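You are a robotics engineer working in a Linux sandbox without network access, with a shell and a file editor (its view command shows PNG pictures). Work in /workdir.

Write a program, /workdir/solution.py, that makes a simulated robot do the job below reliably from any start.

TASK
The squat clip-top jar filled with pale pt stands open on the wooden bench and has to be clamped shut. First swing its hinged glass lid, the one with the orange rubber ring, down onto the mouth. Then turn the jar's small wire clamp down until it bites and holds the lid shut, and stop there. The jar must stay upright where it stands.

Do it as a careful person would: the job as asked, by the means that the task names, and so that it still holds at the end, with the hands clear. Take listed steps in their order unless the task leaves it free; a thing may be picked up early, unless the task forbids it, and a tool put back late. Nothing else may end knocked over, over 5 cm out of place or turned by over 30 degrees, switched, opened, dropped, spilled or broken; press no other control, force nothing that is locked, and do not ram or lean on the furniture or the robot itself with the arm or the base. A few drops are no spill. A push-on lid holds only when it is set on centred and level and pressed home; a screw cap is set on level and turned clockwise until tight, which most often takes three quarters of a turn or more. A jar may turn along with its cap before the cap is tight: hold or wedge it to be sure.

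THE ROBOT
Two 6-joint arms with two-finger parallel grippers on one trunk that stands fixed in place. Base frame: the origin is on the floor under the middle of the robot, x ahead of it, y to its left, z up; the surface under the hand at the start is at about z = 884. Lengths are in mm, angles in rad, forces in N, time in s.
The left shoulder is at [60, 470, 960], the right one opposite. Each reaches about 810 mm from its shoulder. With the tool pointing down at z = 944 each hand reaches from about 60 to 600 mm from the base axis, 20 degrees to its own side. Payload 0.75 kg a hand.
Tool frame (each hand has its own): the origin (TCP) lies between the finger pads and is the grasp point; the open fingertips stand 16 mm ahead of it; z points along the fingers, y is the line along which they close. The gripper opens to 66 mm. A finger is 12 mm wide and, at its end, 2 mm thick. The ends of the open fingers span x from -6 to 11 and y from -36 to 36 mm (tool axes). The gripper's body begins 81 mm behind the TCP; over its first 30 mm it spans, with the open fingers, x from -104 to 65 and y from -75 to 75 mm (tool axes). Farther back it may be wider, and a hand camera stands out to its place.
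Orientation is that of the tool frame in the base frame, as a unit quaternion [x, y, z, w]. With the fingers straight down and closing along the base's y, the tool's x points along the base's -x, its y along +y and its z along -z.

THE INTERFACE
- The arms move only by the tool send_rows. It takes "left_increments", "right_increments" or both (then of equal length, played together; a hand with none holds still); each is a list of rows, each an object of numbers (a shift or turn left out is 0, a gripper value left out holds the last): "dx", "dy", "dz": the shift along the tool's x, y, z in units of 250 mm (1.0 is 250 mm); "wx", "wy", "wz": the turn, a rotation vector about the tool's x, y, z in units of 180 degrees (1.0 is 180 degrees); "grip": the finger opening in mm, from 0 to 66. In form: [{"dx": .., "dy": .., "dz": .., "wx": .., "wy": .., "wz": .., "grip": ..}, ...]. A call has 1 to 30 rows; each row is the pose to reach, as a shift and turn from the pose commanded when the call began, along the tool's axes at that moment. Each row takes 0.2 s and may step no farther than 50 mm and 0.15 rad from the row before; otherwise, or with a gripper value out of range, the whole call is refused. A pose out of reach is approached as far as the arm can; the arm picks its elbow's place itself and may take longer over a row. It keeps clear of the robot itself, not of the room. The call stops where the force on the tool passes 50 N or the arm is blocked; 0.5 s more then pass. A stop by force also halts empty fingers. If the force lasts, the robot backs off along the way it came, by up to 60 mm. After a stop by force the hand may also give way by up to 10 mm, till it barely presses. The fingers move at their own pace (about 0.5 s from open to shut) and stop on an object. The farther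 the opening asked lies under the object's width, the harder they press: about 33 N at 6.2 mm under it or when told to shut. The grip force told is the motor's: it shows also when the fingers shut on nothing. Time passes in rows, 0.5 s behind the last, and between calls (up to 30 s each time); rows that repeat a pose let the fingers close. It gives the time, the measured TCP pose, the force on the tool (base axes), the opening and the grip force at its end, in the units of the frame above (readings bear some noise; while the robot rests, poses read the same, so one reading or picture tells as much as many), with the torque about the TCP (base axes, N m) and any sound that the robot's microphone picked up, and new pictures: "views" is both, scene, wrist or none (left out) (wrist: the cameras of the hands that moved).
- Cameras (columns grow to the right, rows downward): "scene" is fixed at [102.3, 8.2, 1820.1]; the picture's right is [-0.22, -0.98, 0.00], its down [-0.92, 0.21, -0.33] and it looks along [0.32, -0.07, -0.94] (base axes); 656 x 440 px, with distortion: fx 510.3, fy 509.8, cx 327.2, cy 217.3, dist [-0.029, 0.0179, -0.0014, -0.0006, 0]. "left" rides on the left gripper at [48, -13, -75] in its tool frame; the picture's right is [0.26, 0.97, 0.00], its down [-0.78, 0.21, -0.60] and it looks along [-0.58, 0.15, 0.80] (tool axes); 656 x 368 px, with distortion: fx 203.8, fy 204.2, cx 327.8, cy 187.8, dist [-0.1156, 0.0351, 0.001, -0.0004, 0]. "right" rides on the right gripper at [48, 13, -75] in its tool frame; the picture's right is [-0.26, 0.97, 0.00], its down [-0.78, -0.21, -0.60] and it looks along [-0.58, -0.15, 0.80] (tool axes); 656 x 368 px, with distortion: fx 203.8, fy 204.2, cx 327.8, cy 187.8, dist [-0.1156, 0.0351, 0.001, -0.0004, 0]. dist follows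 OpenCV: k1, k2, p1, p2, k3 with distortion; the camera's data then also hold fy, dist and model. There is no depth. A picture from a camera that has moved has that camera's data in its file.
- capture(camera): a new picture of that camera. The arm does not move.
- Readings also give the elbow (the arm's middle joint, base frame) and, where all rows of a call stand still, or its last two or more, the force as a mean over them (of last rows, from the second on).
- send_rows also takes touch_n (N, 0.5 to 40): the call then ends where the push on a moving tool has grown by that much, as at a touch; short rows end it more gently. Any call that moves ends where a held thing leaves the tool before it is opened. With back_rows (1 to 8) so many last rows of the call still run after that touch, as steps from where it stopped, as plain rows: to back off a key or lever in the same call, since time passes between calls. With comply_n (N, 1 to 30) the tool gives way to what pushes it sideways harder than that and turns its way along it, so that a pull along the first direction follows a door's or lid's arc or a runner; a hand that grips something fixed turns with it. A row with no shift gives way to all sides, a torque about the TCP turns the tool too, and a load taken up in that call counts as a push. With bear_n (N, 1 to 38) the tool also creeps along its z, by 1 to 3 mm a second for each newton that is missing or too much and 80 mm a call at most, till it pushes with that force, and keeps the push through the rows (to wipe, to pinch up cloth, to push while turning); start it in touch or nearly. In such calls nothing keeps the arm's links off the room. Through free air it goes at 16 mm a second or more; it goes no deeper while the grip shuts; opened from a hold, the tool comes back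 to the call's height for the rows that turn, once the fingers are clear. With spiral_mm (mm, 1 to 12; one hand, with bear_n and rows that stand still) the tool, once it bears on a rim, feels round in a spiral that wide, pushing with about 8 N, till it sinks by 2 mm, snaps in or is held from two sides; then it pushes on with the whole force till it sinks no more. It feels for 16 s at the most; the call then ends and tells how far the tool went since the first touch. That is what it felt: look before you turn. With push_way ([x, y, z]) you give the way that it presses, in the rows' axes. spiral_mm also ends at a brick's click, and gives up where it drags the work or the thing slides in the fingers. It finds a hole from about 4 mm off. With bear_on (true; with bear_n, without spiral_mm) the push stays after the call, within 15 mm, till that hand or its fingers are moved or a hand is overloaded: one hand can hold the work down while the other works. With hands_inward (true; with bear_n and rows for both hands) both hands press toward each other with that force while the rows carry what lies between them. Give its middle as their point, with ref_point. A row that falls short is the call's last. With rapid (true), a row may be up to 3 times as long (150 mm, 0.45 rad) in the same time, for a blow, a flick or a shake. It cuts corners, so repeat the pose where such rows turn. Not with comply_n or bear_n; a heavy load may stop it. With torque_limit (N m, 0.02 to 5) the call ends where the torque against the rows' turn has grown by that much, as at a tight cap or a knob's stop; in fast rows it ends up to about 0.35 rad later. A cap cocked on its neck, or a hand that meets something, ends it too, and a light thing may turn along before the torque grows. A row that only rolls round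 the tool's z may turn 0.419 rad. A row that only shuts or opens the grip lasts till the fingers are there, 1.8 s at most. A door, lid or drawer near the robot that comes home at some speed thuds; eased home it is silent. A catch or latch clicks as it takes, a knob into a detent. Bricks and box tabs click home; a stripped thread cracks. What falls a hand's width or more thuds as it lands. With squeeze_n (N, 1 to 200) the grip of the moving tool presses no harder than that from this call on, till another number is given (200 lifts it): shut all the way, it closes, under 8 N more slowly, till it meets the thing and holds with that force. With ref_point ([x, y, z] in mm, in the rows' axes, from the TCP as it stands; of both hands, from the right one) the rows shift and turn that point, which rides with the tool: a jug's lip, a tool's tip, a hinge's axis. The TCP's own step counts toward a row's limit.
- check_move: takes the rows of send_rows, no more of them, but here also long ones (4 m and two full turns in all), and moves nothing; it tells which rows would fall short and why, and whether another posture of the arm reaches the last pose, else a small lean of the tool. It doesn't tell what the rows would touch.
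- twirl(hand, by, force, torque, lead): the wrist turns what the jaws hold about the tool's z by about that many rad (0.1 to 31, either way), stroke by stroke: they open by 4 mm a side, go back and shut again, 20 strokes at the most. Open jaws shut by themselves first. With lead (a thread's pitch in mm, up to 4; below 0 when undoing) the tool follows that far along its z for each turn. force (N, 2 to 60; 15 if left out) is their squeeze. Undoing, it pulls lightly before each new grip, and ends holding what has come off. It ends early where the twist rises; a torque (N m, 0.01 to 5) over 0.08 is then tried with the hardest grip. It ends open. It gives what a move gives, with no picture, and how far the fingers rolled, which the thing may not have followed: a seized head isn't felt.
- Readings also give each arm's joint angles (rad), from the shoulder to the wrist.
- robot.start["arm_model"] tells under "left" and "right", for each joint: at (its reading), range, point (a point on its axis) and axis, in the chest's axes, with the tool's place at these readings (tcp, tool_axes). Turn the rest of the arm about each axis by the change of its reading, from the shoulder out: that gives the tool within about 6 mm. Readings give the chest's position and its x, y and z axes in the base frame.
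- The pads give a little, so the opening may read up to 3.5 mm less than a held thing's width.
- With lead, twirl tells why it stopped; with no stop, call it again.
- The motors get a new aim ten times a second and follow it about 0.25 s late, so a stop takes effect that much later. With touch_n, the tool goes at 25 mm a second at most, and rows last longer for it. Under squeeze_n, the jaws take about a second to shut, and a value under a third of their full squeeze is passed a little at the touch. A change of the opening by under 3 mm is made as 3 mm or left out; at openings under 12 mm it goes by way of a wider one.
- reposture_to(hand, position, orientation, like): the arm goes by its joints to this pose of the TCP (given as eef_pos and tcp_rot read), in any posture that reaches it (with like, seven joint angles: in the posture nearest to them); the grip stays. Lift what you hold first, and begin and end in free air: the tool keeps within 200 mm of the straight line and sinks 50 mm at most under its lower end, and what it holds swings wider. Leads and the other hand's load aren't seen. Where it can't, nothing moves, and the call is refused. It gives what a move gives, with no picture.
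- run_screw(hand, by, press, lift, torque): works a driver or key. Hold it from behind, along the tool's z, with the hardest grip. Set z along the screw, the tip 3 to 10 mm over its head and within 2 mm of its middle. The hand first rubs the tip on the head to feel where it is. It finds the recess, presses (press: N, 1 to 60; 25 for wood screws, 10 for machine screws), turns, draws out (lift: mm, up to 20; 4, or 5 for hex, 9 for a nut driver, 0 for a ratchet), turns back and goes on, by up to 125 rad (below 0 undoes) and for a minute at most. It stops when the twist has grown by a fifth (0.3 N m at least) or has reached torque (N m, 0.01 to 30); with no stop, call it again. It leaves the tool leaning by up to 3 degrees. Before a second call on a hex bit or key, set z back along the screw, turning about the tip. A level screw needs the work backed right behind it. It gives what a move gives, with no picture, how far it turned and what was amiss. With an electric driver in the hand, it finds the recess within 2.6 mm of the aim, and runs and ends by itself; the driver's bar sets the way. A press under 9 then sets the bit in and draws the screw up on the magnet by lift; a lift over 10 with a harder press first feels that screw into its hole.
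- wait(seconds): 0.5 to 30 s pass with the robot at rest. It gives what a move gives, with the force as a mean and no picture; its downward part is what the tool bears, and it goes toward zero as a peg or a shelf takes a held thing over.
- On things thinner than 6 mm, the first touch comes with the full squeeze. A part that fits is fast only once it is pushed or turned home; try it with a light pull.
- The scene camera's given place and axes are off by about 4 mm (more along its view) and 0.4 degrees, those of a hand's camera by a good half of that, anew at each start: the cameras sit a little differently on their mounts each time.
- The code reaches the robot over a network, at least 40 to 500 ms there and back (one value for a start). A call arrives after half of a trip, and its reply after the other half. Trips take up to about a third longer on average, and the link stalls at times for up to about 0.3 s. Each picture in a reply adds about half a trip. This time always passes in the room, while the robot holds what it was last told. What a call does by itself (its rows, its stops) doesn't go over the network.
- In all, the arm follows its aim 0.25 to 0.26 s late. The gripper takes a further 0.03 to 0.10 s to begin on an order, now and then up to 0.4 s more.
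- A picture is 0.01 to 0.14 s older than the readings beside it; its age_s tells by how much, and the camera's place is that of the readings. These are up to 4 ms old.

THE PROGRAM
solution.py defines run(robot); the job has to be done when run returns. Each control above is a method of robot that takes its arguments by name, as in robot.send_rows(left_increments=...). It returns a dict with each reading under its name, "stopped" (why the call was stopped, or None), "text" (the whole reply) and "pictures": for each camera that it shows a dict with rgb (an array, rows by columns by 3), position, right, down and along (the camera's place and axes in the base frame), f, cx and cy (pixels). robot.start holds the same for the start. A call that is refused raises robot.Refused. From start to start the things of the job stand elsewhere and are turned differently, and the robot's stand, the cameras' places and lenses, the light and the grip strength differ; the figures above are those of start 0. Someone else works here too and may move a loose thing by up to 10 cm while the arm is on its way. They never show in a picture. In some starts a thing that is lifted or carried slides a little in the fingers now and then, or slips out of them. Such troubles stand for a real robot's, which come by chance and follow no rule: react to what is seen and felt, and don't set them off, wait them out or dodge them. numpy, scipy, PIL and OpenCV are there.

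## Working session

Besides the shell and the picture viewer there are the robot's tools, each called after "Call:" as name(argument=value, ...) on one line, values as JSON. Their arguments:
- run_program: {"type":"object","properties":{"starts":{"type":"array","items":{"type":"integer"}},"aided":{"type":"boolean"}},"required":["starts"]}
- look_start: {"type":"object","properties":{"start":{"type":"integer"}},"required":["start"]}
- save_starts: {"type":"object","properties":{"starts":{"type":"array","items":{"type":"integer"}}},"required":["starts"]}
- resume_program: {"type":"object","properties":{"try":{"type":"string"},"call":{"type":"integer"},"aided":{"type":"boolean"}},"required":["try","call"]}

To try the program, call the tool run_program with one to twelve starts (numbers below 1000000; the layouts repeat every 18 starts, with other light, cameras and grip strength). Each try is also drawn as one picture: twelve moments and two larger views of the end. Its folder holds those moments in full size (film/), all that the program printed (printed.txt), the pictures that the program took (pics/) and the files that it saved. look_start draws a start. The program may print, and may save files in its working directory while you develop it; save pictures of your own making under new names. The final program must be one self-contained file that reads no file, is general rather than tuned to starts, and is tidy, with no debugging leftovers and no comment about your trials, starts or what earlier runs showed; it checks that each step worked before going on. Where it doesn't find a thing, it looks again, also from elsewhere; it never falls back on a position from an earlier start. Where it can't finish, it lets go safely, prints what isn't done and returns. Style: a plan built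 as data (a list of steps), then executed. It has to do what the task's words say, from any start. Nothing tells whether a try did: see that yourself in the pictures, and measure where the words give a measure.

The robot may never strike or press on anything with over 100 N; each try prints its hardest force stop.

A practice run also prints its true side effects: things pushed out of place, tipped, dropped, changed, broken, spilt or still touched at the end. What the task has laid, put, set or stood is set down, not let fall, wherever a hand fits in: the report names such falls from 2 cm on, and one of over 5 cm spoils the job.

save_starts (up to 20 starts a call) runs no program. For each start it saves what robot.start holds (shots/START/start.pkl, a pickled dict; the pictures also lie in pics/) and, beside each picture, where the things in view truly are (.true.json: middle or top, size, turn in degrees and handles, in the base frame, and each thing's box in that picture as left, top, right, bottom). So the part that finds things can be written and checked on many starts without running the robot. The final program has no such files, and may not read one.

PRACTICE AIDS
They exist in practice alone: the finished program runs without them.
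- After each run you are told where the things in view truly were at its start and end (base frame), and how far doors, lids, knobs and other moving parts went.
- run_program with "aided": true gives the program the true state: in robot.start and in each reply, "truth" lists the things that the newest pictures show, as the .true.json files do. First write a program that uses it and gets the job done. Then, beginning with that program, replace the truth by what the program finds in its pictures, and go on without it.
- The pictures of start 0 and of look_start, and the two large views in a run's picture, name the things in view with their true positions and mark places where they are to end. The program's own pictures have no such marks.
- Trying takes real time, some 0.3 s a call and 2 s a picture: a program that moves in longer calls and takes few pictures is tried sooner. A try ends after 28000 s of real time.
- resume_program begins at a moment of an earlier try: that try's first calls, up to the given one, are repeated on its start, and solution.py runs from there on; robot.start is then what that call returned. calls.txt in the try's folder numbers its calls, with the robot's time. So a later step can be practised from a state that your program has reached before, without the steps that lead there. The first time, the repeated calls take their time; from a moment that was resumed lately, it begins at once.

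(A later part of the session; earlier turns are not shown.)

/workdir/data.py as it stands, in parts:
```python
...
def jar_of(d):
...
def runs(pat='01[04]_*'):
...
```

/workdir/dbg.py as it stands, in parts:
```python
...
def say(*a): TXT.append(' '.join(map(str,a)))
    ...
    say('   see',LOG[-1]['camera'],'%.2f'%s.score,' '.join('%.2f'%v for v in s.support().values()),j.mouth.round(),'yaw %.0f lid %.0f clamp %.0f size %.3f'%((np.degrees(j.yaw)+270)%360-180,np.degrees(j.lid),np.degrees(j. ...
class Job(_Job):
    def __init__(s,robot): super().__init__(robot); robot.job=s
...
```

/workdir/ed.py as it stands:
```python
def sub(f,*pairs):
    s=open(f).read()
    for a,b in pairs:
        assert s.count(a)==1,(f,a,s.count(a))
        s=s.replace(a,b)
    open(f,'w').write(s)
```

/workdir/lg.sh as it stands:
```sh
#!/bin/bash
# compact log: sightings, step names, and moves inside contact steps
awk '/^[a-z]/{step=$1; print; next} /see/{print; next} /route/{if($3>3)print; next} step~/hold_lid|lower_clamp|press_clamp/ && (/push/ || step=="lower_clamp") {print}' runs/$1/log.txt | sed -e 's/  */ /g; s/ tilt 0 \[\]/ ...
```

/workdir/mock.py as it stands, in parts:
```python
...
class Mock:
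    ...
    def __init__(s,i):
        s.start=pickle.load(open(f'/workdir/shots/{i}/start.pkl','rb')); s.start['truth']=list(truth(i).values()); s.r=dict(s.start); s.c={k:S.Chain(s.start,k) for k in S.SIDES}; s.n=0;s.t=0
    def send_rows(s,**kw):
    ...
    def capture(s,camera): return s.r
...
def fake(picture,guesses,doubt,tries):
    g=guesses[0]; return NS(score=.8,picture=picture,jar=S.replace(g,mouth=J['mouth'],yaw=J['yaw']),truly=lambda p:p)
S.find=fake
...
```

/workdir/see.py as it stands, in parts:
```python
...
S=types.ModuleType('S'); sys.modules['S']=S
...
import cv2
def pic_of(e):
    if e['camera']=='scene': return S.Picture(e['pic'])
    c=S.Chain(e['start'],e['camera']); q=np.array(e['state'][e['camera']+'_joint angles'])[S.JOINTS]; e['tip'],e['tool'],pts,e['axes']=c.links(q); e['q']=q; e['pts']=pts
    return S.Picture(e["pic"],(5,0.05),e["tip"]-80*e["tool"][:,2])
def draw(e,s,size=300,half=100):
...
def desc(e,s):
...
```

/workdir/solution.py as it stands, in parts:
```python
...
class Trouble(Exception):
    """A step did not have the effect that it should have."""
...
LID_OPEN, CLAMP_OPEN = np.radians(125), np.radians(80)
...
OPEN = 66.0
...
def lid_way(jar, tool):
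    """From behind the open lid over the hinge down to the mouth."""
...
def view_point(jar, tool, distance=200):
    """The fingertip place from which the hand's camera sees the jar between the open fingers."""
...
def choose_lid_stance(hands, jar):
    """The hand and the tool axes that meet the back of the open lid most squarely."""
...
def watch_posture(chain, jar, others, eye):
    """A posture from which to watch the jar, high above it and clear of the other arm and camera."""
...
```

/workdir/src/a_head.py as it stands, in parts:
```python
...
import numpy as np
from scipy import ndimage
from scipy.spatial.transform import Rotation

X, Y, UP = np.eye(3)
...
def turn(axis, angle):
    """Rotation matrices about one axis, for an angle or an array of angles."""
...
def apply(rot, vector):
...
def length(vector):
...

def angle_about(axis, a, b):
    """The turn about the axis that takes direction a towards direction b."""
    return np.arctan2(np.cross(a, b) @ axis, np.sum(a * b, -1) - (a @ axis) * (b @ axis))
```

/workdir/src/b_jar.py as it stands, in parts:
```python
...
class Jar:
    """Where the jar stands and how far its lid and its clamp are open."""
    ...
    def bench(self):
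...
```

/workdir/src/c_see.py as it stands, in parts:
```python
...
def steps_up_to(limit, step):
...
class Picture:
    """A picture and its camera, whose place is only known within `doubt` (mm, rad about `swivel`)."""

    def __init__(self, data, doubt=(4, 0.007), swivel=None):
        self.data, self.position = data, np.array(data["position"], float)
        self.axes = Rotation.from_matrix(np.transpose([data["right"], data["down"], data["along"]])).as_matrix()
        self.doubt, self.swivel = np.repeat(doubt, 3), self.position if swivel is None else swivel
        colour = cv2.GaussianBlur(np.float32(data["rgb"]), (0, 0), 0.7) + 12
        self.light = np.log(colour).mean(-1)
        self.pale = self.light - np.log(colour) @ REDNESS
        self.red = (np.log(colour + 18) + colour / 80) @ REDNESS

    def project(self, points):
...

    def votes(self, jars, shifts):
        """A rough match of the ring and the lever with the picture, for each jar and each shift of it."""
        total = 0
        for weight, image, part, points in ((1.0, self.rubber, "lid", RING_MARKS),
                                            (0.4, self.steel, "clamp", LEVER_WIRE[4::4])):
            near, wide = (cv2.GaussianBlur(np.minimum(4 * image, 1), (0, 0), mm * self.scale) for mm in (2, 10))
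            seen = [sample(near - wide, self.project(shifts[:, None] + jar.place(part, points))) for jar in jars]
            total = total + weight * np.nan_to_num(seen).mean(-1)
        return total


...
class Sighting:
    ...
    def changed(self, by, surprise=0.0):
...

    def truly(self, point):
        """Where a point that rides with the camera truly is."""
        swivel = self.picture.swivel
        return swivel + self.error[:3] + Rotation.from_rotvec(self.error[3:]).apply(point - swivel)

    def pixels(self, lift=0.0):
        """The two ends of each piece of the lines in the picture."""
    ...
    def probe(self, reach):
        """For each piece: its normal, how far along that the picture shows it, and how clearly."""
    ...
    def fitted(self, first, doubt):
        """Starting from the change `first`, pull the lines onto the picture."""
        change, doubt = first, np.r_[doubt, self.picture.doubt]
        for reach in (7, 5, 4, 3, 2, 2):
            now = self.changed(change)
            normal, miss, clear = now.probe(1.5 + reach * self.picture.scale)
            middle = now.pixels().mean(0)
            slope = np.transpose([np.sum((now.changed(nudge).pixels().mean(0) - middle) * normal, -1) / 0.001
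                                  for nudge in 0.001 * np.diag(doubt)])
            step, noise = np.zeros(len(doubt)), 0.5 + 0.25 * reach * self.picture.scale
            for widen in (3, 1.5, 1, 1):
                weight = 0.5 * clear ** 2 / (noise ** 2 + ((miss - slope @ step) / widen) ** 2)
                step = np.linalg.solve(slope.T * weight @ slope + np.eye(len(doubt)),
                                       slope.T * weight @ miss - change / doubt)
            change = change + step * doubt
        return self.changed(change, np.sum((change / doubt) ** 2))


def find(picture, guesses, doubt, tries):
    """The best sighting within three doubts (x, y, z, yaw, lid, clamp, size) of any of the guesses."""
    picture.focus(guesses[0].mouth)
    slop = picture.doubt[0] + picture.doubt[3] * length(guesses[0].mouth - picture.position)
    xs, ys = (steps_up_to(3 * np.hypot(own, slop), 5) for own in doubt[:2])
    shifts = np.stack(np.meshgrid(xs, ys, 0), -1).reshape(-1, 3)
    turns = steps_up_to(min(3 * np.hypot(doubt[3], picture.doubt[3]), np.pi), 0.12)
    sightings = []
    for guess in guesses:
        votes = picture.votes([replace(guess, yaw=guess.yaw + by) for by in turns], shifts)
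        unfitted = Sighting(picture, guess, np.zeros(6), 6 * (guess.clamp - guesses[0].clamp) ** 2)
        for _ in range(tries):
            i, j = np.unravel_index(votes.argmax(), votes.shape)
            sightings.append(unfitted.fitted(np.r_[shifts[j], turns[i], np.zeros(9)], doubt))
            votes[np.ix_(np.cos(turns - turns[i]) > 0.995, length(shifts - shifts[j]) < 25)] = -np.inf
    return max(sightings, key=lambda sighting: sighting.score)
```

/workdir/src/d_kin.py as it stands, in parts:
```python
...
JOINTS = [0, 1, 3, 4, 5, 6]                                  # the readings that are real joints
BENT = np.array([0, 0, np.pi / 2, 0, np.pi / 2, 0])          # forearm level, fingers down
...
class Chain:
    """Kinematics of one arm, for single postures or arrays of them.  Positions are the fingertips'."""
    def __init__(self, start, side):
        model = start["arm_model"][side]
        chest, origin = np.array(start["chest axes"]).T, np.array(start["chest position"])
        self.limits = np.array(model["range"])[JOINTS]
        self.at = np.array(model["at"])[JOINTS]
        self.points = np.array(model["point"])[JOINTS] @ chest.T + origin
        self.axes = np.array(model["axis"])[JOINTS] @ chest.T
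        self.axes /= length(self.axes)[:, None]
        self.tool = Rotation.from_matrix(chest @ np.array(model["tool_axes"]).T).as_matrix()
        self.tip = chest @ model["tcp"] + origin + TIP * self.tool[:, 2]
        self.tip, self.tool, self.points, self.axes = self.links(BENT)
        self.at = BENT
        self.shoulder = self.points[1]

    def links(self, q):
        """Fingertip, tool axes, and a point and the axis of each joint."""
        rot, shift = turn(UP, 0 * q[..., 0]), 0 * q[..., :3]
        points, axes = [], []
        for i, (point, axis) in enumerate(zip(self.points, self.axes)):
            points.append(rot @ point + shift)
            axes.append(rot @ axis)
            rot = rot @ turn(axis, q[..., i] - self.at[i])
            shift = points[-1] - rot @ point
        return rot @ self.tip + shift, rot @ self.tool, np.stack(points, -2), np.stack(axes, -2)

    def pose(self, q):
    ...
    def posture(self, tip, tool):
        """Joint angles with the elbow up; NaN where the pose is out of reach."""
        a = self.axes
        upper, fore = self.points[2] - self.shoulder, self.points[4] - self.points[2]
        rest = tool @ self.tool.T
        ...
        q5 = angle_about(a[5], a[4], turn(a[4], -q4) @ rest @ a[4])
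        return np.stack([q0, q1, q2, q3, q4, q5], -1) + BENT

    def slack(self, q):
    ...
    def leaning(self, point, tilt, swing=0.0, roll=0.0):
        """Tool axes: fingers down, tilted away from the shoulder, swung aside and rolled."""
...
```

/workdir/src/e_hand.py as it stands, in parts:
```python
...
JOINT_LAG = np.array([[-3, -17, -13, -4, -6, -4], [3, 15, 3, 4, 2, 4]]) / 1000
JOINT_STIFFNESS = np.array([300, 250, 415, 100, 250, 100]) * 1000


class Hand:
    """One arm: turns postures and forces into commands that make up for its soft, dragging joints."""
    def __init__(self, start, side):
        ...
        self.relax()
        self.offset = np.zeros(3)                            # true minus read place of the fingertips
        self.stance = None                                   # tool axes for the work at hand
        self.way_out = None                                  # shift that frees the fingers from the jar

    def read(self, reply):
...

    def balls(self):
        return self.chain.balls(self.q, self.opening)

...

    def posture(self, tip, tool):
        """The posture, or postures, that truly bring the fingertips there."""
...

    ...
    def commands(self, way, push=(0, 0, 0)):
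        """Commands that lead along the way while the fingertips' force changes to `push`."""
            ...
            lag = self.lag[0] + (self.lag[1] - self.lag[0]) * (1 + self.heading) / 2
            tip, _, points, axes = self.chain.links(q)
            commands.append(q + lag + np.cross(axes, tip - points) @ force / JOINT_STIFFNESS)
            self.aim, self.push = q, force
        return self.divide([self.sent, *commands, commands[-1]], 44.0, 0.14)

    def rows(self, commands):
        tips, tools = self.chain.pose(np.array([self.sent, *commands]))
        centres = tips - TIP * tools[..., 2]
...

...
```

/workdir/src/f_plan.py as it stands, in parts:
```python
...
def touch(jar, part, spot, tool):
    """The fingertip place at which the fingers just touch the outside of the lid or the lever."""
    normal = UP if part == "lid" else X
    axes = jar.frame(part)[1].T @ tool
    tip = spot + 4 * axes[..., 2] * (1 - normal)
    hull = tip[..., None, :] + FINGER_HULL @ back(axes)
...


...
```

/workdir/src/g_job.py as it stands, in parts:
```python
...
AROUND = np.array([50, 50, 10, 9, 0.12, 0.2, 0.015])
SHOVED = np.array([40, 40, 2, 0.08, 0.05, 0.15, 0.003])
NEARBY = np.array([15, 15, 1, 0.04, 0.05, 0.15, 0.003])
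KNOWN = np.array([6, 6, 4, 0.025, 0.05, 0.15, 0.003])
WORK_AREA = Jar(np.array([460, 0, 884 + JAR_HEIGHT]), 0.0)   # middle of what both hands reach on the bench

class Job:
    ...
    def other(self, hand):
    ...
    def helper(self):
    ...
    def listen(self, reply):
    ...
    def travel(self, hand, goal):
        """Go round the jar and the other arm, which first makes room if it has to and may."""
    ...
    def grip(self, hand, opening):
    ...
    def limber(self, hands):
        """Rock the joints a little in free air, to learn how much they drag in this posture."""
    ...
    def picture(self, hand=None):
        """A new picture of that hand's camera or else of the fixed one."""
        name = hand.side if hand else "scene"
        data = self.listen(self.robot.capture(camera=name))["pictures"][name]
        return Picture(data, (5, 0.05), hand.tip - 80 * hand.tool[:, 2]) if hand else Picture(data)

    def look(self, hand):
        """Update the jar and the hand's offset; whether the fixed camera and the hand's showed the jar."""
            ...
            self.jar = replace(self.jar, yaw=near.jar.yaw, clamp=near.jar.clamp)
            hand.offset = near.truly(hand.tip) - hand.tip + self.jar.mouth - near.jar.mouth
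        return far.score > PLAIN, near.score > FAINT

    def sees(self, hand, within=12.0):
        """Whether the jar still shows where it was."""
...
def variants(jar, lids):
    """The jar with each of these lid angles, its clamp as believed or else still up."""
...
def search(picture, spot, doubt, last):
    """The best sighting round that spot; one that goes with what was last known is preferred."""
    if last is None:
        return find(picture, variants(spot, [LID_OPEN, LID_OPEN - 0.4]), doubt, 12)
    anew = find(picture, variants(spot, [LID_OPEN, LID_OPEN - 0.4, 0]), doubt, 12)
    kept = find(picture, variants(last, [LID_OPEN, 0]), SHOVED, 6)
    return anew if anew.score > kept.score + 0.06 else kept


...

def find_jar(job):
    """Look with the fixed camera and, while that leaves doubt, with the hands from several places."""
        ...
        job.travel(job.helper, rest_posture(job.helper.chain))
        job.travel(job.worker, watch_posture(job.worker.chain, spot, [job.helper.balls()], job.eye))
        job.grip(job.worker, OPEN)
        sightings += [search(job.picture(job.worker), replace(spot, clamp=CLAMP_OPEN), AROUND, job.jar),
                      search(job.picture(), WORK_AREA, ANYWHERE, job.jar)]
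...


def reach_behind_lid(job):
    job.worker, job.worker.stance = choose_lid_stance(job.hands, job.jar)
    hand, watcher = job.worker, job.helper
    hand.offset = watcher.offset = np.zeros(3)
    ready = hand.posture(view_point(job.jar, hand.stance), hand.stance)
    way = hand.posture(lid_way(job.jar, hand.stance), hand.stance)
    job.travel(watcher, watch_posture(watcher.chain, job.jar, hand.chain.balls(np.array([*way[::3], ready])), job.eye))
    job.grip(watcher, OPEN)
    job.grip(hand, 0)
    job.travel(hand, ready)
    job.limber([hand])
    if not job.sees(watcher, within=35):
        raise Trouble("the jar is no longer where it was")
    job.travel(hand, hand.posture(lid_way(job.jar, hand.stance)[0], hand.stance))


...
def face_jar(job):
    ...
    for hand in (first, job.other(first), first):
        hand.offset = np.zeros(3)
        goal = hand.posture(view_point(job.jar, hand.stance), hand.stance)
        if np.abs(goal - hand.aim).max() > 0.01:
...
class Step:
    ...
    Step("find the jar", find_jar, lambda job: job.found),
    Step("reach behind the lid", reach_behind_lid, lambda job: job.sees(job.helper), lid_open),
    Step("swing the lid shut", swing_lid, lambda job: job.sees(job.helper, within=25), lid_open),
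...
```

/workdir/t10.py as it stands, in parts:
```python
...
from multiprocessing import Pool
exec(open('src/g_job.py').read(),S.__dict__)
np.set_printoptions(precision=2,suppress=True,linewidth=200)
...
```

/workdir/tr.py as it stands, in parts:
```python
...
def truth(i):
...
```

```bash
cd /workdir && cat > t12.py <<'EOF'
from see import *
import pickle,collections
from multiprocessing import Pool
E=[e for p in ('010_*','014_*','016_*','022_*','024_*') for e in runs(p) if e['camera']!='scene' and e['jar']]
def one(i):
    e=E[i]; p=pic_of(e); p.doubt=np.repeat((12,.06),3)
    j=S.Jar(**e['jar'])
    s=S.find(p,[j],np.array([.1,.1,.1,.001,.001,.001,.0001]),5)
    n,miss,cl=s.probe(1.5+2*p.scale); m=s.pixels().mean(0)
    Jc=np.transpose([np.sum((s.changed(np.r_[np.zeros(7),d]).pixels().mean(0)-m)*n,-1)/.001 for d in .001*np.diag(p.doubt)])/p.doubt
    w=.5*cl**2/((.5+.5*p.scale)**2+miss**2)
    return dict(name=e['name'],side=e['camera'],tag=e['tag'],q=e['q'],score=s.score+.004*s.surprise,error=s.error,info=Jc.T*w@Jc,swivel=p.swivel,pts=e['pts'],axes=e['axes'],tool=e['tool'],tip=e['tip'],off=s.truly(e['tip'])-e['tip'])
with Pool(2) as P: R=P.map(one,range(len(E)))
pickle.dump(R,open('off2.pkl','wb')); print(len(R))
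EOF
export OMP_NUM_THREADS=1 OPENBLAS_NUM_THREADS=1; time python3 t12.py
cat > t13.py <<'EOF'
import pickle,numpy as np,collections
np.set_printoptions(precision=1,suppress=True,linewidth=200)
R=pickle.load(open('off2.pkl','rb')); G=collections.defaultdict(list)
for r in R:
    if r['score']>.55: G[r['name'].split('_')[1],r['side']].append(r)
for k,rs in G.items():
    A=np.diag(1/np.r_[[.05]*6,[2.5]*3,[.005]*3]**2); b=np.zeros(12); M=[]
    for r in rs:
        J=np.zeros((6,12)); J[:3,:6]=np.cross(r['axes'],r['swivel']-r['pts']).T; J[3:,:6]=r['axes'].T; J[:3,6:9]=r['tool']; J[3:,9:]=r['tool']
        W=np.linalg.inv(np.linalg.inv(r['info']+np.eye(6)*1e-6)+np.diag(np.repeat([1.5,.005],3)**2))
        A+=J.T@W@J; b+=J.T@W@r['error']; M.append((J,W))
    x=np.linalg.solve(A,b); chi=[(r['error']-J@x)@W@(r['error']-J@x) for r,(J,W) in zip(rs,M)]
    qs=np.array([r['q'] for r in rs])
    print(k[0],k[1][0],len(rs),'span %.1f'%np.ptp(qs,axis=0).max(),np.degrees(x[:6]),'sd',np.degrees(np.sqrt(np.diag(np.linalg.inv(A))[:6])),'chi %.0f %.0f'%(np.mean(chi),max(chi)),'off %.0f'%max(np.linalg.norm(r['off']) for r in rs))
EOF
python3 t13.py
```

```text
194
1 r 3 span 0.0 [ 0.2  0.1 -0.2 -1.8  0.7  2.2] sd [0.4 0.6 1.  0.6 0.9 0.8] chi 0 0 off 4
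12 l 2 span 0.0 [ 0.2 -0.6  1.6 -0.8 -2.4 -2.2] sd [0.4 0.6 1.  1.3 0.9 1.6] chi 0 0 off 1
12 r 3 span 0.0 [ 1.3 -0.6  1.2 -3.  -1.7  0.7] sd [0.3 0.7 1.3 0.4 0.8 0.6] chi 1 4 off 10
5 r 5 span 1.0 [-0.5 -0.7  0.2  1.7 -1.6  1.6] sd [0.2 0.5 0.6 0.3 0.3 0.4] chi 2 3 off 10
5 l 6 span 0.0 [ 1.4  0.1  0.4 -4.  -1.5 -0.5] sd [0.3 0.6 1.1 0.7 0.8 0.8] chi 0 1 off 8
8 l 4 span 2.5 [-0.8 -2.   2.4  2.8 -2.4  2. ] sd [0.2 0.5 0.7 0.3 0.6 0.4] chi 1 2 off 16
8 r 2 span 0.0 [ 3.2 -2.3  4.1 -4.7 -6.9  5.2] sd [0.5 0.6 1.  1.3 1.4 1.5] chi 10 15 off 21
2 r 1 span 0.0 [-0.4 -0.4  0.1  1.1  0.5 -0.5] sd [0.5 0.6 1.  1.1 1.1 1.3] chi 0 0 off 3
2 l 3 span 0.0 [-1.5 -0.5  0.7  3.9  0.3 -3.2] sd [0.4 0.7 1.1 0.6 1.  0.8] chi 0 1 off 9
3 r 2 span 1.9 [-1.9 -0.5  0.3  3.8  1.6 -4.3] sd [0.2 0.5 0.7 0.4 0.3 0.5] chi 3 4 off 28
3 l 3 span 0.0 [ 0.2  0.5 -0.1 -0.9  0.  -1.4] sd [0.4 0.5 0.9 0.8 0.8 0.9] chi 0 1 off 5
4 l 4 span 4.1 [-0.4  0.4 -0.3 -0.1  0.3 -2.9] sd [0.2 0.4 0.4 0.3 0.3 0.4] chi 3 5 off 8
4 r 1 span 0.0 [-0.4  1.  -0.9 -0.   1.8  0.9] sd [0.5 0.7 1.2 1.  1.1 1. ] chi 0 0 off 7
6 r 3 span 1.7 [ 0.7  1.4 -1.7 -2.4  2.2 -0.3] sd [0.2 0.5 0.6 0.4 0.3 0.5] chi 0 1 off 14
6 l 6 span 0.6 [ 0.1 -2.   2.4  0.9 -2.2  3.2] sd [0.3 0.5 0.8 0.6 0.7 0.6] chi 1 2 off 10
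7 r 4 span 3.7 [-0.5  0.5 -0.4  0.5  0.7 -1.8] sd [0.2 0.4 0.4 0.3 0.3 0.4] chi 2 5 off 10
7 l 1 span 0.0 [-0.9  0.1 -0.7  0.8  3.3 -0.2] sd [0.5 0.8 1.5 1.  1.2 0.9] chi 0 0 off 10
10 l 4 span 1.0 [-0.3 -0.   0.2 -0.4  0.7 -3.3] sd [0.3 0.5 0.9 0.4 0.8 0.4] chi 1 2 off 9
10 r 3 span 0.0 [-1.   0.9 -0.8  1.1  1.5  1.8] sd [0.3 0.7 1.2 0.5 0.8 0.7] chi 1 1 off 6
11 l 17 span 2.8 [ 0.  -0.7  0.3 -0.   0.3  4.3] sd [0.1 0.3 0.3 0.2 0.3 0.4] chi 2 7 off 8
11 r 9 span 1.9 [-2.2 -1.4  1.6  4.7 -0.3  3.2] sd [0.2 0.3 0.5 0.3 0.4 0.5] chi 2 3 off 19
9 l 4 span 2.3 [ 0.5 -0.2 -0.1 -0.9 -1.   5.6] sd [0.2 0.4 0.7 0.2 0.5 0.4] chi 1 2 off 5
9 r 3 span 1.4 [-0.4 -0.4 -0.1  0.1  1.5  0.1] sd [0.3 0.7 1.3 0.5 0.9 0.5] chi 2 3 off 11
13 r 6 span 0.8 [-0.6 -0.6  0.6  1.4  0.8 -3.3] sd [0.4 0.5 0.7 0.7 0.6 0.8] chi 1 1 off 4
13 l 1 span 0.0 [-0.9 -0.5 -0.2  2.   0.8  1. ] sd [0.4 0.7 1.4 0.9 1.2 1. ] chi 0 0 off 8
14 r 6 span 2.2 [ 1.1 -0.7  0.9 -2.2 -1.5 -1.6] sd [0.2 0.4 0.6 0.6 0.6 0.6] chi 1 3 off 9
14 l 1 span 0.0 [ 0.4  0.9 -0.7 -1.3  1.5  1.1] sd [0.6 0.7 1.2 1.1 1.1 1.3] chi 0 0 off 6
15 l 6 span 1.1 [ 0.8  0.6 -1.  -1.7  1.4 -1.6] sd [0.3 0.4 0.7 0.5 0.6 0.6] chi 1 2 off 5
15 r 1 span 0.0 [-2.6 -0.6  1.5  7.   0.9  2.1] sd [0.5 0.9 1.3 0.8 1.3 1.1] chi 0 0 off 17
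16 r 4 span 0.9 [-1.2 -0.7  0.3  2.3  0.8  1.1] sd [0.3 0.5 0.9 0.4 0.8 0.4] chi 1 2 off 12
16 l 3 span 0.0 [-1.3  0.   0.1  1.8  1.6 -0.8] sd [0.4 0.7 1.2 0.6 0.9 0.7] chi 0 0 off 8
17 l 6 span 0.2 [-0.4 -1.4  1.8  1.  -1.9 -0.9] sd [0.3 0.7 1.2 0.5 0.8 0.6] chi 2 4 off 10
18 l 6 span 0.9 [-1.1 -0.9  1.1  3.5 -0.3  0.1] sd [0.3 0.5 0.8 0.4 0.7 0.5] chi 1 2 off 9
18 r 1 span 0.0 [ 1.4 -0.9  0.4 -3.1 -0.2  1.6] sd [0.6 0.7 1.1 0.9 1.1 1.2] chi 0 0 off 6
19 r 13 span 2.6 [ 0.5 -0.1  0.1 -2.   0.1  2.9] sd [0.2 0.3 0.5 0.2 0.3 0.4] chi 1 2 off 6
19 l 3 span 0.0 [-1.6 -2.4  2.2  5.5 -1.9  1.9] sd [0.5 0.6 1.1 0.5 0.8 0.6] chi 1 2 off 16
23 l 6 span 2.1 [ 1.4  0.6 -0.4 -3.3 -1.4 -1. ] sd [0.2 0.5 0.8 0.5 0.6 0.5] chi 1 1 off 12
23 r 1 span 0.0 [-0.3 -2.4  1.5  0.9 -1.   2.3] sd [0.8 0.7 1.  1.1 1.  1.4] chi 0 0 off 11
26 r 4 span 1.5 [ 1.2 -0.4  0.2 -3.6 -0.5  1.4] sd [0.2 0.5 0.7 0.4 0.6 0.4] chi 10 31 off 12
26 l 3 span 0.0 [-1.6 -1.5  1.3  3.1 -1.2  1.5] sd [0.4 0.7 1.1 0.6 1.  0.8] chi 0 1 off 17
real	0m39.969s
user	1m15.182s
sys	0m0.635s
```

```bash
cd /workdir && cat > t14.py <<'EOF'
from see import *
import pickle,numpy as np,collections,glob
from scipy.optimize import minimize
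np.set_printoptions(precision=2,suppress=True,linewidth=200)
R=pickle.load(open('off2.pkl','rb')); G=collections.defaultdict(list)
for r in R:
    if r['score']>.6: G[r['name'].split('_')[1],r['side']].append(r)
D=[]
for (n,side),rs in G.items():
    if (n,side) in (('8','right'),('26','right')): continue
    st=pickle.load(open(f'shots/{n}/start.pkl','rb')); c=S.Chain(st,side); j=jar_of(truth(int(n)))
    seen=[]; rs=[r for r in rs if not any(np.abs(r['q']-q).max()<.05 for q in seen) and not seen.append(r['q'])]
    Js=[];Ns=[]
    for r in rs:
        J=np.zeros((6,12)); J[:3,:6]=np.cross(r['axes'],r['swivel']-r['pts']).T; J[3:,:6]=r['axes'].T; J[:3,6:9]=r['tool']; J[3:,9:]=r['tool']
        Js.append(J); Ns.append(np.linalg.inv(r['info']+np.eye(6)*1e-6)+np.diag(np.repeat([1,.004],3)**2))
    from scipy.linalg import block_diag
    D.append((c,np.array(st[side+'_joint angles'])[S.JOINTS],j,np.vstack(Js),block_diag(*Ns),np.concatenate([r['error'] for r in rs])))
def nll(x,ref):
    t=0
    for c,q0,j,J,N,e in D:
        tip,tool,pts,ax=c.links(ref(c,q0,j)); H=np.cross(ax,tip-pts).T
        P=np.linalg.inv(np.diag(1/np.radians(x[:6])**2)+H.T@H/x[6]**2)
        C=J@block_diag(P,np.diag(np.repeat([1.5,.003],3)**2))@J.T+N
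        t+=.5*(e@np.linalg.solve(C,e)+np.linalg.slogdet(C)[1])
    return t
def down(r,z):
    def f(c,q,j):
        p=c.shoulder+[r,0,z]; return c.posture(p,c.leaning(p,0))
    return f
for name,ref in dict(start=lambda c,q,j:q,d400=down(400,0),d460=down(460,0),d520=down(520,0),d460u=down(460,100),d460d=down(460,-70)).items():
    r=minimize(nll,[2]*6+[4],args=(ref,),method='L-BFGS-B',bounds=[(.3,20)]*7); print(name,round(r.fun,1),r.x,round(nll(np.array([2.5]*6+[4]),ref),1))
print([d[1].round(2) for d in D[:6]])
EOF
export OMP_NUM_THREADS=1 OPENBLAS_NUM_THREADS=1; time python3 t14.py
```

```text
start -318.1 [ 1.    3.5   1.6  20.    1.76  2.31  3.44] -306.1
d400 -332.5 [ 1.06 20.    1.98 20.    1.76  2.26  3.11] -321.2
d460 -335.8 [ 1.06 20.    1.58 20.    2.17  2.24  3.12] -327.1
d520 -334.2 [ 1.2  20.    1.23  5.03 19.23  2.23  3.24] -327.7
d460u -334.3 [ 1.06 20.    1.22 20.   15.6   2.24  3.05] -324.8
d460d -336.3 [ 1.05 20.    2.   20.    1.86  2.24  3.05] -328.2
[array([1.04, 0.25, 0.93, 0.  , 1.97, 1.04]), array([-0.  , -0.33,  1.57,  0.  ,  1.91, -0.  ]), array([ 0.64, -0.16,  1.39,  0.  ,  1.92,  0.63]), array([ 0.63, -0.2 ,  1.48, -0.  ,  1.87,  0.63]), array([ 0.  , -0.34,  1.59, -0.  ,  1.9 ,  0.  ]), array([1.04, 0.18, 1.02, 0.  , 1.95, 1.04])]
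real	0m44.230s
user	0m44.095s
sys	0m0.068s
```

```bash
cd /workdir && cp -r src src_v1 && python3 - <<'EOF'
from ed import sub
sub('src/a_head.py',("from scipy import ndimage\n","from scipy import linalg, ndimage\n"),
('''def angle_about(''','''def spread(shift, angle):
    """Covariance of a pose that is in doubt by that much along and about each axis."""
    return np.diag(np.repeat([shift, angle], 3) ** 2)


def angle_about('''))
sub('src/c_see.py',
('''    """A picture and its camera, whose place is only known within `doubt` (mm, rad about `swivel`)."""

    def __init__(self, data, doubt=(4, 0.007), swivel=None):
''','''    """A picture and its camera, whose shift and turn about `swivel` are in doubt by `spread`."""

    def __init__(self, data, hand=None):
'''),
('''        self.doubt, self.swivel = np.repeat(doubt, 3), self.position if swivel is None else swivel
''','''        self.swivel, self.spread = self.position, spread(4, 0.007)
        if hand:
            read_tip, read_tool = hand.chain.pose(hand.q - hand.chain.bias)
            rot = hand.tool @ read_tool.T
            self.position, self.axes = hand.tip + rot @ (self.position - read_tip), rot @ self.axes
            self.swivel, self.spread = hand.tip, hand.spread()
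'''),
('''    def truly(self, point):
        """Where a point that rides with the camera truly is."""
        swivel = self.picture.swivel
        return swivel + self.error[:3] + Rotation.from_rotvec(self.error[3:]).apply(point - swivel)

''',''),
('''        change, doubt = first, np.r_[doubt, self.picture.doubt]
''','''        units = linalg.block_diag(np.diag(doubt), np.linalg.cholesky(self.picture.spread))
        change = np.linalg.solve(units, first)
'''),
("now = self.changed(change)\n","now = self.changed(units @ change)\n"),
("0.001 * np.diag(doubt)])","0.001 * units.T])"),
("np.zeros(len(doubt)), 0.5","np.zeros(len(units)), 0.5"),
('''np.eye(len(doubt)),
                                       slope.T * weight @ miss - change / doubt)
            change = change + step * doubt
        return self.changed(change, np.sum((change / doubt) ** 2))
''','''np.eye(len(units)), slope.T * weight @ miss - change)
            change = change + step
        return self.changed(units @ change, change @ change)
'''),
('''    slop = picture.doubt[0] + picture.doubt[3] * length(guesses[0].mouth - picture.position)
    xs, ys = (steps_up_to(3 * np.hypot(own, slop), 5) for own in doubt[:2])
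    shifts = np.stack(np.meshgrid(xs, ys, 0), -1).reshape(-1, 3)
    turns = steps_up_to(min(3 * np.hypot(doubt[3], picture.doubt[3]), np.pi), 0.12)
''','''    shifts = picture.shifts(guesses[0].mouth, doubt[:3])
    turns = steps_up_to(min(3 * np.sqrt(doubt[3] ** 2 + picture.spread[5, 5]), np.pi), 0.12)
'''),
('''    def votes(self''','''    def shifts(self, point, doubt):
        """Likely shifts of a point that cover all places where it may show, 5 mm apart across the view."""
        effect = np.hstack([np.eye(3), np.cross(point - self.swivel, np.eye(3))])
        total = np.diag(doubt ** 2) + effect @ self.spread @ effect.T
        across = linalg.null_space([point - self.position])
        squares, directions = np.linalg.eigh(across.T @ total @ across)
        grid = np.array(list(itertools.product(*(steps_up_to(3 * np.sqrt(square), 5) for square in squares))))
        return grid / squares @ (total @ across @ directions).T

    def votes(self'''))
sub('src/d_kin.py',
('''        self.at = np.array(model["at"])[JOINTS]
''','''        self.at = np.array(model["at"])[JOINTS]
        self.bias = np.zeros(6)                              # true minus read angle of each joint
'''),
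("q[..., i] - self.at[i])","q[..., i] + self.bias[i] - self.at[i])"),
("q5], -1) + BENT\n","q5], -1) + BENT - self.bias\n"),
('''    def posture(self''','''    def jacobian(self, q):
        """How each joint shifts the fingertips and turns the tool."""
        tip, _, points, axes = self.links(q)
        return np.hstack([np.cross(axes, tip - points), axes]).T

    def posture(self'''))
sub('src/e_hand.py',
('''        self.offset = np.zeros(3)                            # true minus read place of the fingertips
''','''        # The joints' biases hardly shift the fingertips while these point down over the bench.
        spot = self.chain.shoulder + 460 * X
        shift = self.chain.jacobian(self.chain.posture(spot, self.chain.leaning(spot, 0)))[:3] / 5
        self.bias_spread = np.linalg.inv(np.diag(BIAS_DOUBT ** -2) + shift.T @ shift)
        self.offset = np.zeros(3)                            # what the biases leave of the fingertips' error
'''),
("JOINT_STIFFNESS = np.array([300, 250, 415, 100, 250, 100]) * 1000\n","JOINT_STIFFNESS = np.array([300, 250, 415, 100, 250, 100]) * 1000\nBIAS_DOUBT = np.radians([2, 4, 3.5, 5, 3.5, 3])\n"),
('''    def balls(self):''','''    def spread(self):
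        """Covariance of the tool's true place and turn."""
        jacobian = self.chain.jacobian(self.q)
        return jacobian @ self.bias_spread @ jacobian.T + spread(3, 0.02)

    def calibrate(self, error, shift):
        """Put a seen error of the tool's pose down to the joints' biases; the rest and `shift` are the offset."""
        jacobian, true_tip = self.chain.jacobian(self.q), self.tip + error[:3] + shift
        gain = self.bias_spread @ jacobian.T @ np.linalg.inv(self.spread())
        self.chain.bias += gain @ error
        self.bias_spread -= 0.6 * gain @ jacobian @ self.bias_spread
        self.tip, self.tool = self.chain.pose(self.q)
        self.offset = true_tip - self.tip

    def balls(self):'''),
('''            tip, _, points, axes = self.chain.links(q)
            commands.append(q + lag + np.cross(axes, tip - points) @ force / JOINT_STIFFNESS)
''','''            commands.append(q + lag + force @ self.chain.jacobian(q)[:3] / JOINT_STIFFNESS)
'''),
("self.chain.pose(np.array([self.sent, *commands]))","self.chain.pose(np.array([self.sent, *commands]) - self.chain.bias)"))
sub('src/f_plan.py',
('''    normal = UP if part == "lid" else X
''','''    normal, overlap = (UP, 9) if part == "lid" else (X, 4)
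'''),("spot + 4 * axes","spot + overlap * axes"))
sub('src/g_job.py',
('''        data = self.listen(self.robot.capture(camera=name))["pictures"][name]
        return Picture(data, (5, 0.05), hand.tip - 80 * hand.tool[:, 2]) if hand else Picture(data)
''','''        return Picture(self.listen(self.robot.capture(camera=name))["pictures"][name], hand)
'''),
("hand.offset = near.truly(hand.tip) - hand.tip + self.jar.mouth - near.jar.mouth","hand.calibrate(near.error, self.jar.mouth - near.jar.mouth)"))
EOF
python3 -c "
import numpy as np
r=np.array([1.,2,3]); w=np.array([.1,.2,-.4]); print(np.cross(r,np.eye(3))@w, np.cross(w,r))"; cat t10.py
```

```text
[ 1.4 -0.7  0. ] [ 1.4 -0.7  0. ]
from see import *
from dataclasses import replace
from multiprocessing import Pool
exec(open('src/g_job.py').read(),S.__dict__)
np.set_printoptions(precision=2,suppress=True,linewidth=200)
E=shots()
def one(i):
    e=E[i]; s=S.search(pic_of(e),S.WORK_AREA,S.ANYWHERE,None); t=desc(e,s)[:-20]
    if i<18:
        H=[S.Hand(e['start'],k) for k in S.SIDES]; j=replace(S.Jar(**e['jar']),lid=0)
        (p,a),(h,b)=S.choose_clamp_stances(H,j)
        qa=p.chain.posture(S.clamp_way(j,a)[-1],a); qb=h.chain.posture(S.hold_way(j,b)[-1],b)
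        t+=' %s push %s hold %s apart %.0f slack %.2f %.2f'%(p.side[0],-j.front@a,-b[2],S.distance_between(p.chain.balls(qa),h.chain.balls(qb)),p.chain.slack(qa),h.chain.slack(qb))
    return t
for t in Pool().map(one,range(len(E))): print(t.replace('start s',''))
```

```bash
cd /workdir && python3 - <<'EOF'
from ed import sub
sub('see.py',('''    return S.Picture(e["pic"],(5,0.05),e["tip"]-80*e["tool"][:,2])''','''    h=e['hand']=hand or S.Hand(e['start'],e['camera']); h.read(e['state']); return S.Picture(e["pic"],h)'''),("def pic_of(e):","def pic_of(e,hand=None):"))
EOF
cat > t15.py <<'EOF'
from see import *
import pickle,collections
from multiprocessing import Pool
exec(open('src/g_job.py').read(),S.__dict__)
np.set_printoptions(precision=0,suppress=True,linewidth=200)
names=[f.split('/')[1] for p in ('016','022','024') for f in sorted(glob.glob(f'runs/{p}*/log.pkl'))]
R=pickle.load(open('off2.pkl','rb'))
def one(n):
    E=runs(n); i=int(n.split('start')[1]); st=pickle.load(open(f'shots/{i}/start.pkl','rb')); out=[]
    dz=E[0]['found']['mouth']-E[0]['jar']['mouth']; 
    for side in S.SIDES:
        h=S.Hand(st,side); t='%d %s'%(i,side[0]); last=None
        e0=dict(camera=side,pic=st['pictures'][side],state=st,start=st,jar=jar_of(truth(i)),tag='start')
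        for e in [e0]+[e for e in E if e['camera']==side]:
            p=pic_of(e,h)
            if last is not None and np.abs(last-h.q).max()<.05: continue
            last=h.q; j=S.Jar(**dict(e['jar'],mouth=e['jar']['mouth']+dz))
            s=S.find(p,[j],S.KNOWN,6); before=h.tip.copy()
            if s.score>S.FAINT: h.calibrate(s.error,j.mouth-s.jar.mouth)
            ref=[r for r in R if r['name']==n.replace('start','') and r['side']==side and np.allclose(r['q'],h.q) and r['score']>.6]
            t+=' | %.2f'%s.score+(' raw %.0f pre %.0f post %.0f'%tuple(np.linalg.norm(v-ref[0]['off']) for v in (0,before-e['tip'],h.tip+h.offset-dz-e['tip'])) if ref else '')
        out.append(t[:170])
    return '\n'.join(out)
for t in Pool(2).map(one,names): print(t)
EOF
export OMP_NUM_THREADS=1 OPENBLAS_NUM_THREADS=1; time python3 t15.py
```

```text
10 l | 0.59 | 0.80 raw 7 pre 7 post 4 | 0.71 raw 6 pre 7 post 1
10 r | 0.66 | 0.74 raw 5 pre 7 post 1
11 l | 0.17 | 0.70 raw 8 pre 8 post 5 | 0.61 raw 6 pre 7 post 2 | 0.54 | 0.55 | 0.60 | 0.60 raw 8 pre 5 post 4 | 0.66 raw 5 pre 4 post 2
11 r | 0.64 | 0.66 raw 12 pre 10 post 1 | 0.58 | 0.57 | 0.61 raw 16 pre 9 post 1
6 l | 0.31 | 0.70 raw 8 pre 8 post 2 | 0.60 raw 9 pre 7 post 1
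6 r | 0.40 | 0.69 raw 8 pre 8 post 0
9 l | 0.49 | 0.73 raw 2 pre 4 post 3 | 0.21 | 0.30 | 0.71 raw 5 pre 6 post 1
9 r | 0.00 | 0.04 | 0.45 | 0.79 raw 5 pre 5 post 2 | 0.55 raw 11 pre 5 post 11 | 0.68 raw 6 pre 4 post 2
11 l | 0.17 | 0.71 raw 8 pre 8 post 2 | 0.63 raw 6 pre 6 post 2 | 0.61 raw 7 pre 3 post 3
11 r | 0.64 | 0.62 raw 14 pre 11 post 1 | 0.59
13 l | 0.61 | 0.79 raw 8 pre 2 post 2
13 r | 0.30 | 0.73 raw 3 pre 3 post 2 | 0.64 raw 4 pre 6 post 2
14 l | 0.59 | 0.65 raw 6 pre 1 post 1
14 r | 0.01 | 0.75 raw 7 pre 7 post 3 | 0.72 raw 6 pre 3 post 2
15 l | 0.52 | 0.78 raw 2 pre 1 post 2 | 0.62 raw 2 pre 6 post 1
15 r | 0.33 | 0.67 raw 17 pre 17 post 5
16 l | 0.43 | 0.71 raw 8 pre 8 post 1
16 r | 0.59 | 0.81 raw 8 pre 7 post 2 | 0.65 raw 9 pre 5 post 3
17 l | 0.13 | 0.71 raw 2 pre 2 post 2 | 0.61 raw 8 pre 7 post 1
17 r | 0.06 | 0.55
18 l | 0.07 | 0.75 raw 7 pre 7 post 2 | 0.72 raw 4 pre 5 post 0
18 r | 0.02 | 0.69 raw 6 pre 6 post 1
19 l | 0.19 | 0.70 raw 12 pre 12 post 3
19 r | 0.12 | 0.84 raw 5 pre 5 post 2 | 0.74 raw 6 pre 5 post 3 | 0.78 raw 6 pre 7 post 2 | 0.79 raw 4 pre 9 post 2
23 l | 0.00 | 0.78 raw 12 pre 12 post 4 | 0.72 raw 6 pre 12 post 2
23 r | 0.40 | 0.62 raw 11 pre 11 post 2
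26 l | 0.45 | 0.67 raw 16 pre 12 post 1
26 r | 0.04 | 0.76 raw 6 pre 6 post 1 | 0.60
real	0m19.180s
user	0m34.535s
sys	0m0.426s
```

```bash
cd /workdir && python3 - <<'EOF'
from ed import sub
sub('src/e_hand.py',
('''        # The joints' biases hardly shift the fingertips while these point down over the bench.
        spot = self.chain.shoulder + 460 * X
        shift = self.chain.jacobian(self.chain.posture(spot, self.chain.leaning(spot, 0)))[:3] / 5
        self.bias_spread = np.linalg.inv(np.diag(BIAS_DOUBT ** -2) + shift.T @ shift)
        self.offset = np.zeros(3)                            # what the biases leave of the fingertips' error
''','''        self.forget()
'''),
('''    def spread(self):''','''    def forget(self):
        """Know only that the joints' biases hardly shift the fingertips while these point down over the bench."""
        self.chain.bias = np.zeros(6)
        self.offset = np.zeros(3)                            # what the biases leave of the fingertips' error
        self.tip, self.tool = self.chain.pose(self.q)
        spot = self.chain.shoulder + 460 * X
        shift = self.chain.jacobian(self.chain.posture(spot, self.chain.leaning(spot, 0)))[:3] / 5
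        self.bias_spread = np.linalg.inv(np.diag(BIAS_DOUBT ** -2) + shift.T @ shift)

    def spread(self):'''))
sub('src/g_job.py',
('''    if last is None:
        return find(picture, variants(spot, [LID_OPEN, LID_OPEN - 0.4]), doubt, 12)
    anew = find(picture, variants(spot, [LID_OPEN, LID_OPEN - 0.4, 0]), doubt, 12)
    kept = find(picture, variants(last, [LID_OPEN, 0]), SHOVED, 6)
''','''    if last is None:
        return find(picture, variants(spot, LIDS[:-1]), doubt, 12)
    anew = find(picture, variants(spot, LIDS), doubt, 12)
    kept = find(picture, variants(last, LIDS), SHOVED, 4)
'''),
("SHOVED = np.array([40, 40, 2, 0.08, 0.05,","SHOVED = np.array([40, 40, 2, 0.08, 0.12,"),
("WORK_AREA = Jar(","LIDS = np.radians([125, 102, 79, 0])                         # guesses of how the lid stands\nWORK_AREA = Jar("),
('''def find_jar(job):''','''def watch(job, hand, spot, others=None):
    others = [job.other(hand).balls()] if others is None else others
    job.travel(hand, watch_posture(hand.chain, spot, others, job.eye))
    job.grip(hand, OPEN)


def find_jar(job):'''),
('''        job.travel(job.worker, watch_posture(job.worker.chain, spot, [job.helper.balls()], job.eye))
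        job.grip(job.worker, OPEN)
''','''        watch(job, job.worker, spot)
'''),
('''def reach_behind_lid(job):
    job.worker, job.worker.stance = choose_lid_stance(job.hands, job.jar)
    hand, watcher = job.worker, job.helper
    hand.offset = watcher.offset = np.zeros(3)
    ready = hand.posture(view_point(job.jar, hand.stance), hand.stance)
    way = hand.posture(lid_way(job.jar, hand.stance), hand.stance)
    job.travel(watcher, watch_posture(watcher.chain, job.jar, hand.chain.balls(np.array([*way[::3], ready])), job.eye))
    job.grip(watcher, OPEN)
    job.grip(hand, 0)
    job.travel(hand, ready)
    job.limber([hand])
    if not job.sees(watcher, within=35):
        raise Trouble("the jar is no longer where it was")
''','''def take_bearings(job):
    """Bring both hands high over the jar, where a look at it tells how their joints are biased."""
    for hand in job.hands:
        hand.forget()
        watch(job, hand, job.jar)


def face_lid(job):
    """Turn one hand as it will swing the lid, while the other watches from out of its way."""
    job.worker, job.worker.stance = choose_lid_stance(job.hands, job.jar)
    hand = job.worker
    ready = hand.posture(view_point(job.jar, hand.stance), hand.stance)
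    way = hand.posture(lid_way(job.jar, hand.stance), hand.stance)
    watch(job, job.helper, job.jar, hand.chain.balls(np.array([*way[::3], ready])))
    job.travel(hand, ready)
    job.limber([hand])


def reach_behind_lid(job):
    hand = job.worker
    job.look(hand)
    job.grip(hand, 0)
'''),
('''        hand.offset = np.zeros(3)
        goal''','''        goal'''),
('''    Step("reach behind the lid"''','''    Step("take the hands' bearings", take_bearings, lambda job: all(any(job.look(hand)) for hand in job.hands), unclamped),
    Step("face the lid", face_lid, lambda job: job.sees(job.helper, within=25), lid_open),
    Step("reach behind the lid"'''))
sub('dbg.py',("class Job(_Job):","""_cal=Hand.calibrate
def _c(h,*a):
    _cal(h,*a); say('   cal',h.side,np.degrees(h.chain.bias).round(1),h.offset.round(),'total',(h.tip+h.offset-h.chain.pose(h.q-h.chain.bias)[0]).round())
Hand.calibrate=_c
class Job(_Job):"""))
sub('mock.py',("truly=lambda p:p","error=np.zeros(6)"))
sub('lg.sh',("/see/{","/see|cal /{"))
EOF
cat src/[a-g]_*.py dbg.py > solution.py; export OMP_NUM_THREADS=1 OPENBLAS_NUM_THREADS=1; python3 mock.py 0 8 19; python3 t10.py | cut -c1-70
```

```text
Done: the lid is shut and the clamp has clicked home.
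0 43 115 4.0 ['l-54.8', 'r-107.5', 'l-138.0', 'r0.0', 'r0.0', 'r0.0', 'r0.0', 'l-24.2', 'r-11.5', 'l-1.8', 'r-11.0', 'l1.2']
Done: the lid is shut and the clamp has clicked home.
8 44 126 2.6 ['l-4.7', 'r-88.8', 'r-95.6', 'l-36.2', 'l-4.8', 'l-24.8', 'l-19.5', 'r-13.3', 'r0.9', 'l0.8', 'r-10.8', 'l0.0']
Done: the lid is shut and the clamp has clicked home.
19 45 138 4.4 ['l-109.6', 'r-117.4', 'r-132.8', 'l-13.8', 'l0.0', 'l0.0', 'l0.0', 'r-33.9', 'l-10.8', 'r0.8', 'l-9.6', 'r0.0']
0  d[ 7  0 -3] yaw -0 lid 125 cl 81 sz 0.995 sc 0.83 l push [-0.71 -0.
1  d[-3 -1 11] yaw 0 lid 124 cl 78 sz 0.996 sc 0.83 r push [-0.99 -0.1
2  d[ 3 -2 -3] yaw -1 lid 125 cl 79 sz 0.998 sc 0.86 l push [-0.91 -0.
3  d[ 6 -8  0] yaw -0 lid 124 cl 75 sz 1.008 sc 0.86 l push [-0.51 -0.
4  d[-6 -9  1] yaw 1 lid 123 cl 77 sz 1.007 sc 0.85 l push [-0.86  0.1
5  d[1 5 7] yaw 0 lid 125 cl 76 sz 0.994 sc 0.84 l push [0.77 0.24 0.5
6  d[ 2 -2  2] yaw -0 lid 124 cl 77 sz 1.001 sc 0.87 l push [-0.84 -0.
7  d[2 2 2] yaw 0 lid 124 cl 78 sz 1.005 sc 0.83 r push [-0.95  0.14  
8  d[ 5 -3  8] yaw 0 lid 124 cl 78 sz 0.995 sc 0.85 l push [-0.9  -0.4
9  d[ 4 -4  3] yaw 0 lid 127 cl 80 sz 0.999 sc 0.68 l push [-0.91  0.0
10  d[-6  1 -3] yaw 0 lid 123 cl 79 sz 1.001 sc 0.80 r push [-0.88 -0.
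11  d[-2  5 -1] yaw -0 lid 125 cl 78 sz 1.007 sc 0.88 l push [-0.8  -0
12  d[8 4 4] yaw 0 lid 125 cl 78 sz 1.011 sc 0.77 r push [-0.72  0.65 
13  d[4 0 5] yaw 0 lid 123 cl 79 sz 0.998 sc 0.84 r push [-0.39  0.74 
14  d[4 5 2] yaw -0 lid 124 cl 80 sz 1.001 sc 0.88 r push [-0.11  0.84
15  d[3 6 6] yaw 0 lid 123 cl 85 sz 0.992 sc 0.84 l push [-0.68 -0.45 
16  d[-2  3 10] yaw -0 lid 124 cl 77 sz 0.997 sc 0.88 l push [-0.83  0
17  d[ 1 -8 -1] yaw 0 lid 125 cl 81 sz 0.997 sc 0.77 l push [-0.85  0.
18  d[ 7  7 -3] yaw 0 lid 127 cl 86 sz 0.994 sc 0.72
19  d[ 9 -2  8] yaw -0 lid 125 cl 79 sz 0.992 sc 0.75
20  d[2 2 1] yaw -0 lid 124 cl 80 sz 1.007 sc 0.76
21  d[ 6 -3 -3] yaw 0 lid 124 cl 81 sz 1.003 sc 0.84
22  d[ 7 -2  1] yaw -0 lid 124 cl 79 sz 1.008 sc 0.80
23  d[1 8 4] yaw 0 lid 125 cl 78 sz 0.988 sc 0.75
24  d[ 7 -9 -3] yaw -0 lid 124 cl 81 sz 0.993 sc 0.77
25  d[ 3 -3  0] yaw -0 lid 124 cl 81 sz 1.001 sc 0.87
26  d[ 7 -1  4] yaw -0 lid 126 cl 78 sz 0.989 sc 0.80
27  d[5 2 3] yaw -0 lid 125 cl 78 sz 1.000 sc 0.82
28  d[ 6  0 -1] yaw 0 lid 124 cl 81 sz 1.004 sc 0.87
29  d[ 4 -5 -4] yaw 0 lid 124 cl 76 sz 0.999 sc 0.82
30  d[ 5 -4  0] yaw 0 lid 124 cl 80 sz 0.999 sc 0.69
31  d[3 3 8] yaw -0 lid 124 cl 74 sz 1.004 sc 0.84
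32  d[7 1 2] yaw -1 lid 125 cl 76 sz 1.000 sc 0.80
33  d[-8  1  5] yaw 0 lid 124 cl 81 sz 0.990 sc 0.86
34  d[-2  6  8] yaw -0 lid 125 cl 76 sz 0.992 sc 0.86
35  d[7 8 5] yaw 0 lid 125 cl 78 sz 1.006 sc 0.90
50001  d[ 1 -3  8] yaw -0 lid 125 cl 75 sz 0.995 sc 0.83
777777  d[-4 -4  2] yaw -0 lid 125 cl 78 sz 0.985 sc 0.79
```

```bash
cd /workdir && cat > t16.py <<'EOF'
from see import *
exec(open('src/g_job.py').read(),S.__dict__)
import time
for e in runs('024_start19'):
    if e['camera']=='scene' and e['jar']['lid']<2 and e['tag'] in('find_jar','swing_lid'):
        t=time.time(); s=S.search(pic_of(e),S.WORK_AREA,S.ANYWHERE,S.Jar(**dict(e['jar'],lid=0))); print(desc(e,s),np.degrees(e['jar']['lid']),round(time.time()-t,1))
EOF
export OMP_NUM_THREADS=1 OPENBLAS_NUM_THREADS=1; python3 t16.py
```

```text
024_19 swing_lid s d[ 7 -1  0] yaw 0 lid 86 cl 78 sz 1.000 sc 0.80 0.99 0.89 0.62 0.42 86.2 8.2
024_19 find_jar s d[7 0 0] yaw 0 lid 86 cl 79 sz 1.000 sc 0.80 0.99 0.87 0.59 0.48 86.2 8.9
024_19 find_jar s d[ 6 -1  0] yaw 0 lid 86 cl 78 sz 1.000 sc 0.80 0.99 0.87 0.59 0.47 86.2 9.4
024_19 swing_lid s d[ 6 -2  0] yaw -0 lid 73 cl 80 sz 1.000 sc 0.79 0.98 0.93 0.64 0.33 72.40000000000002 9.0
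```

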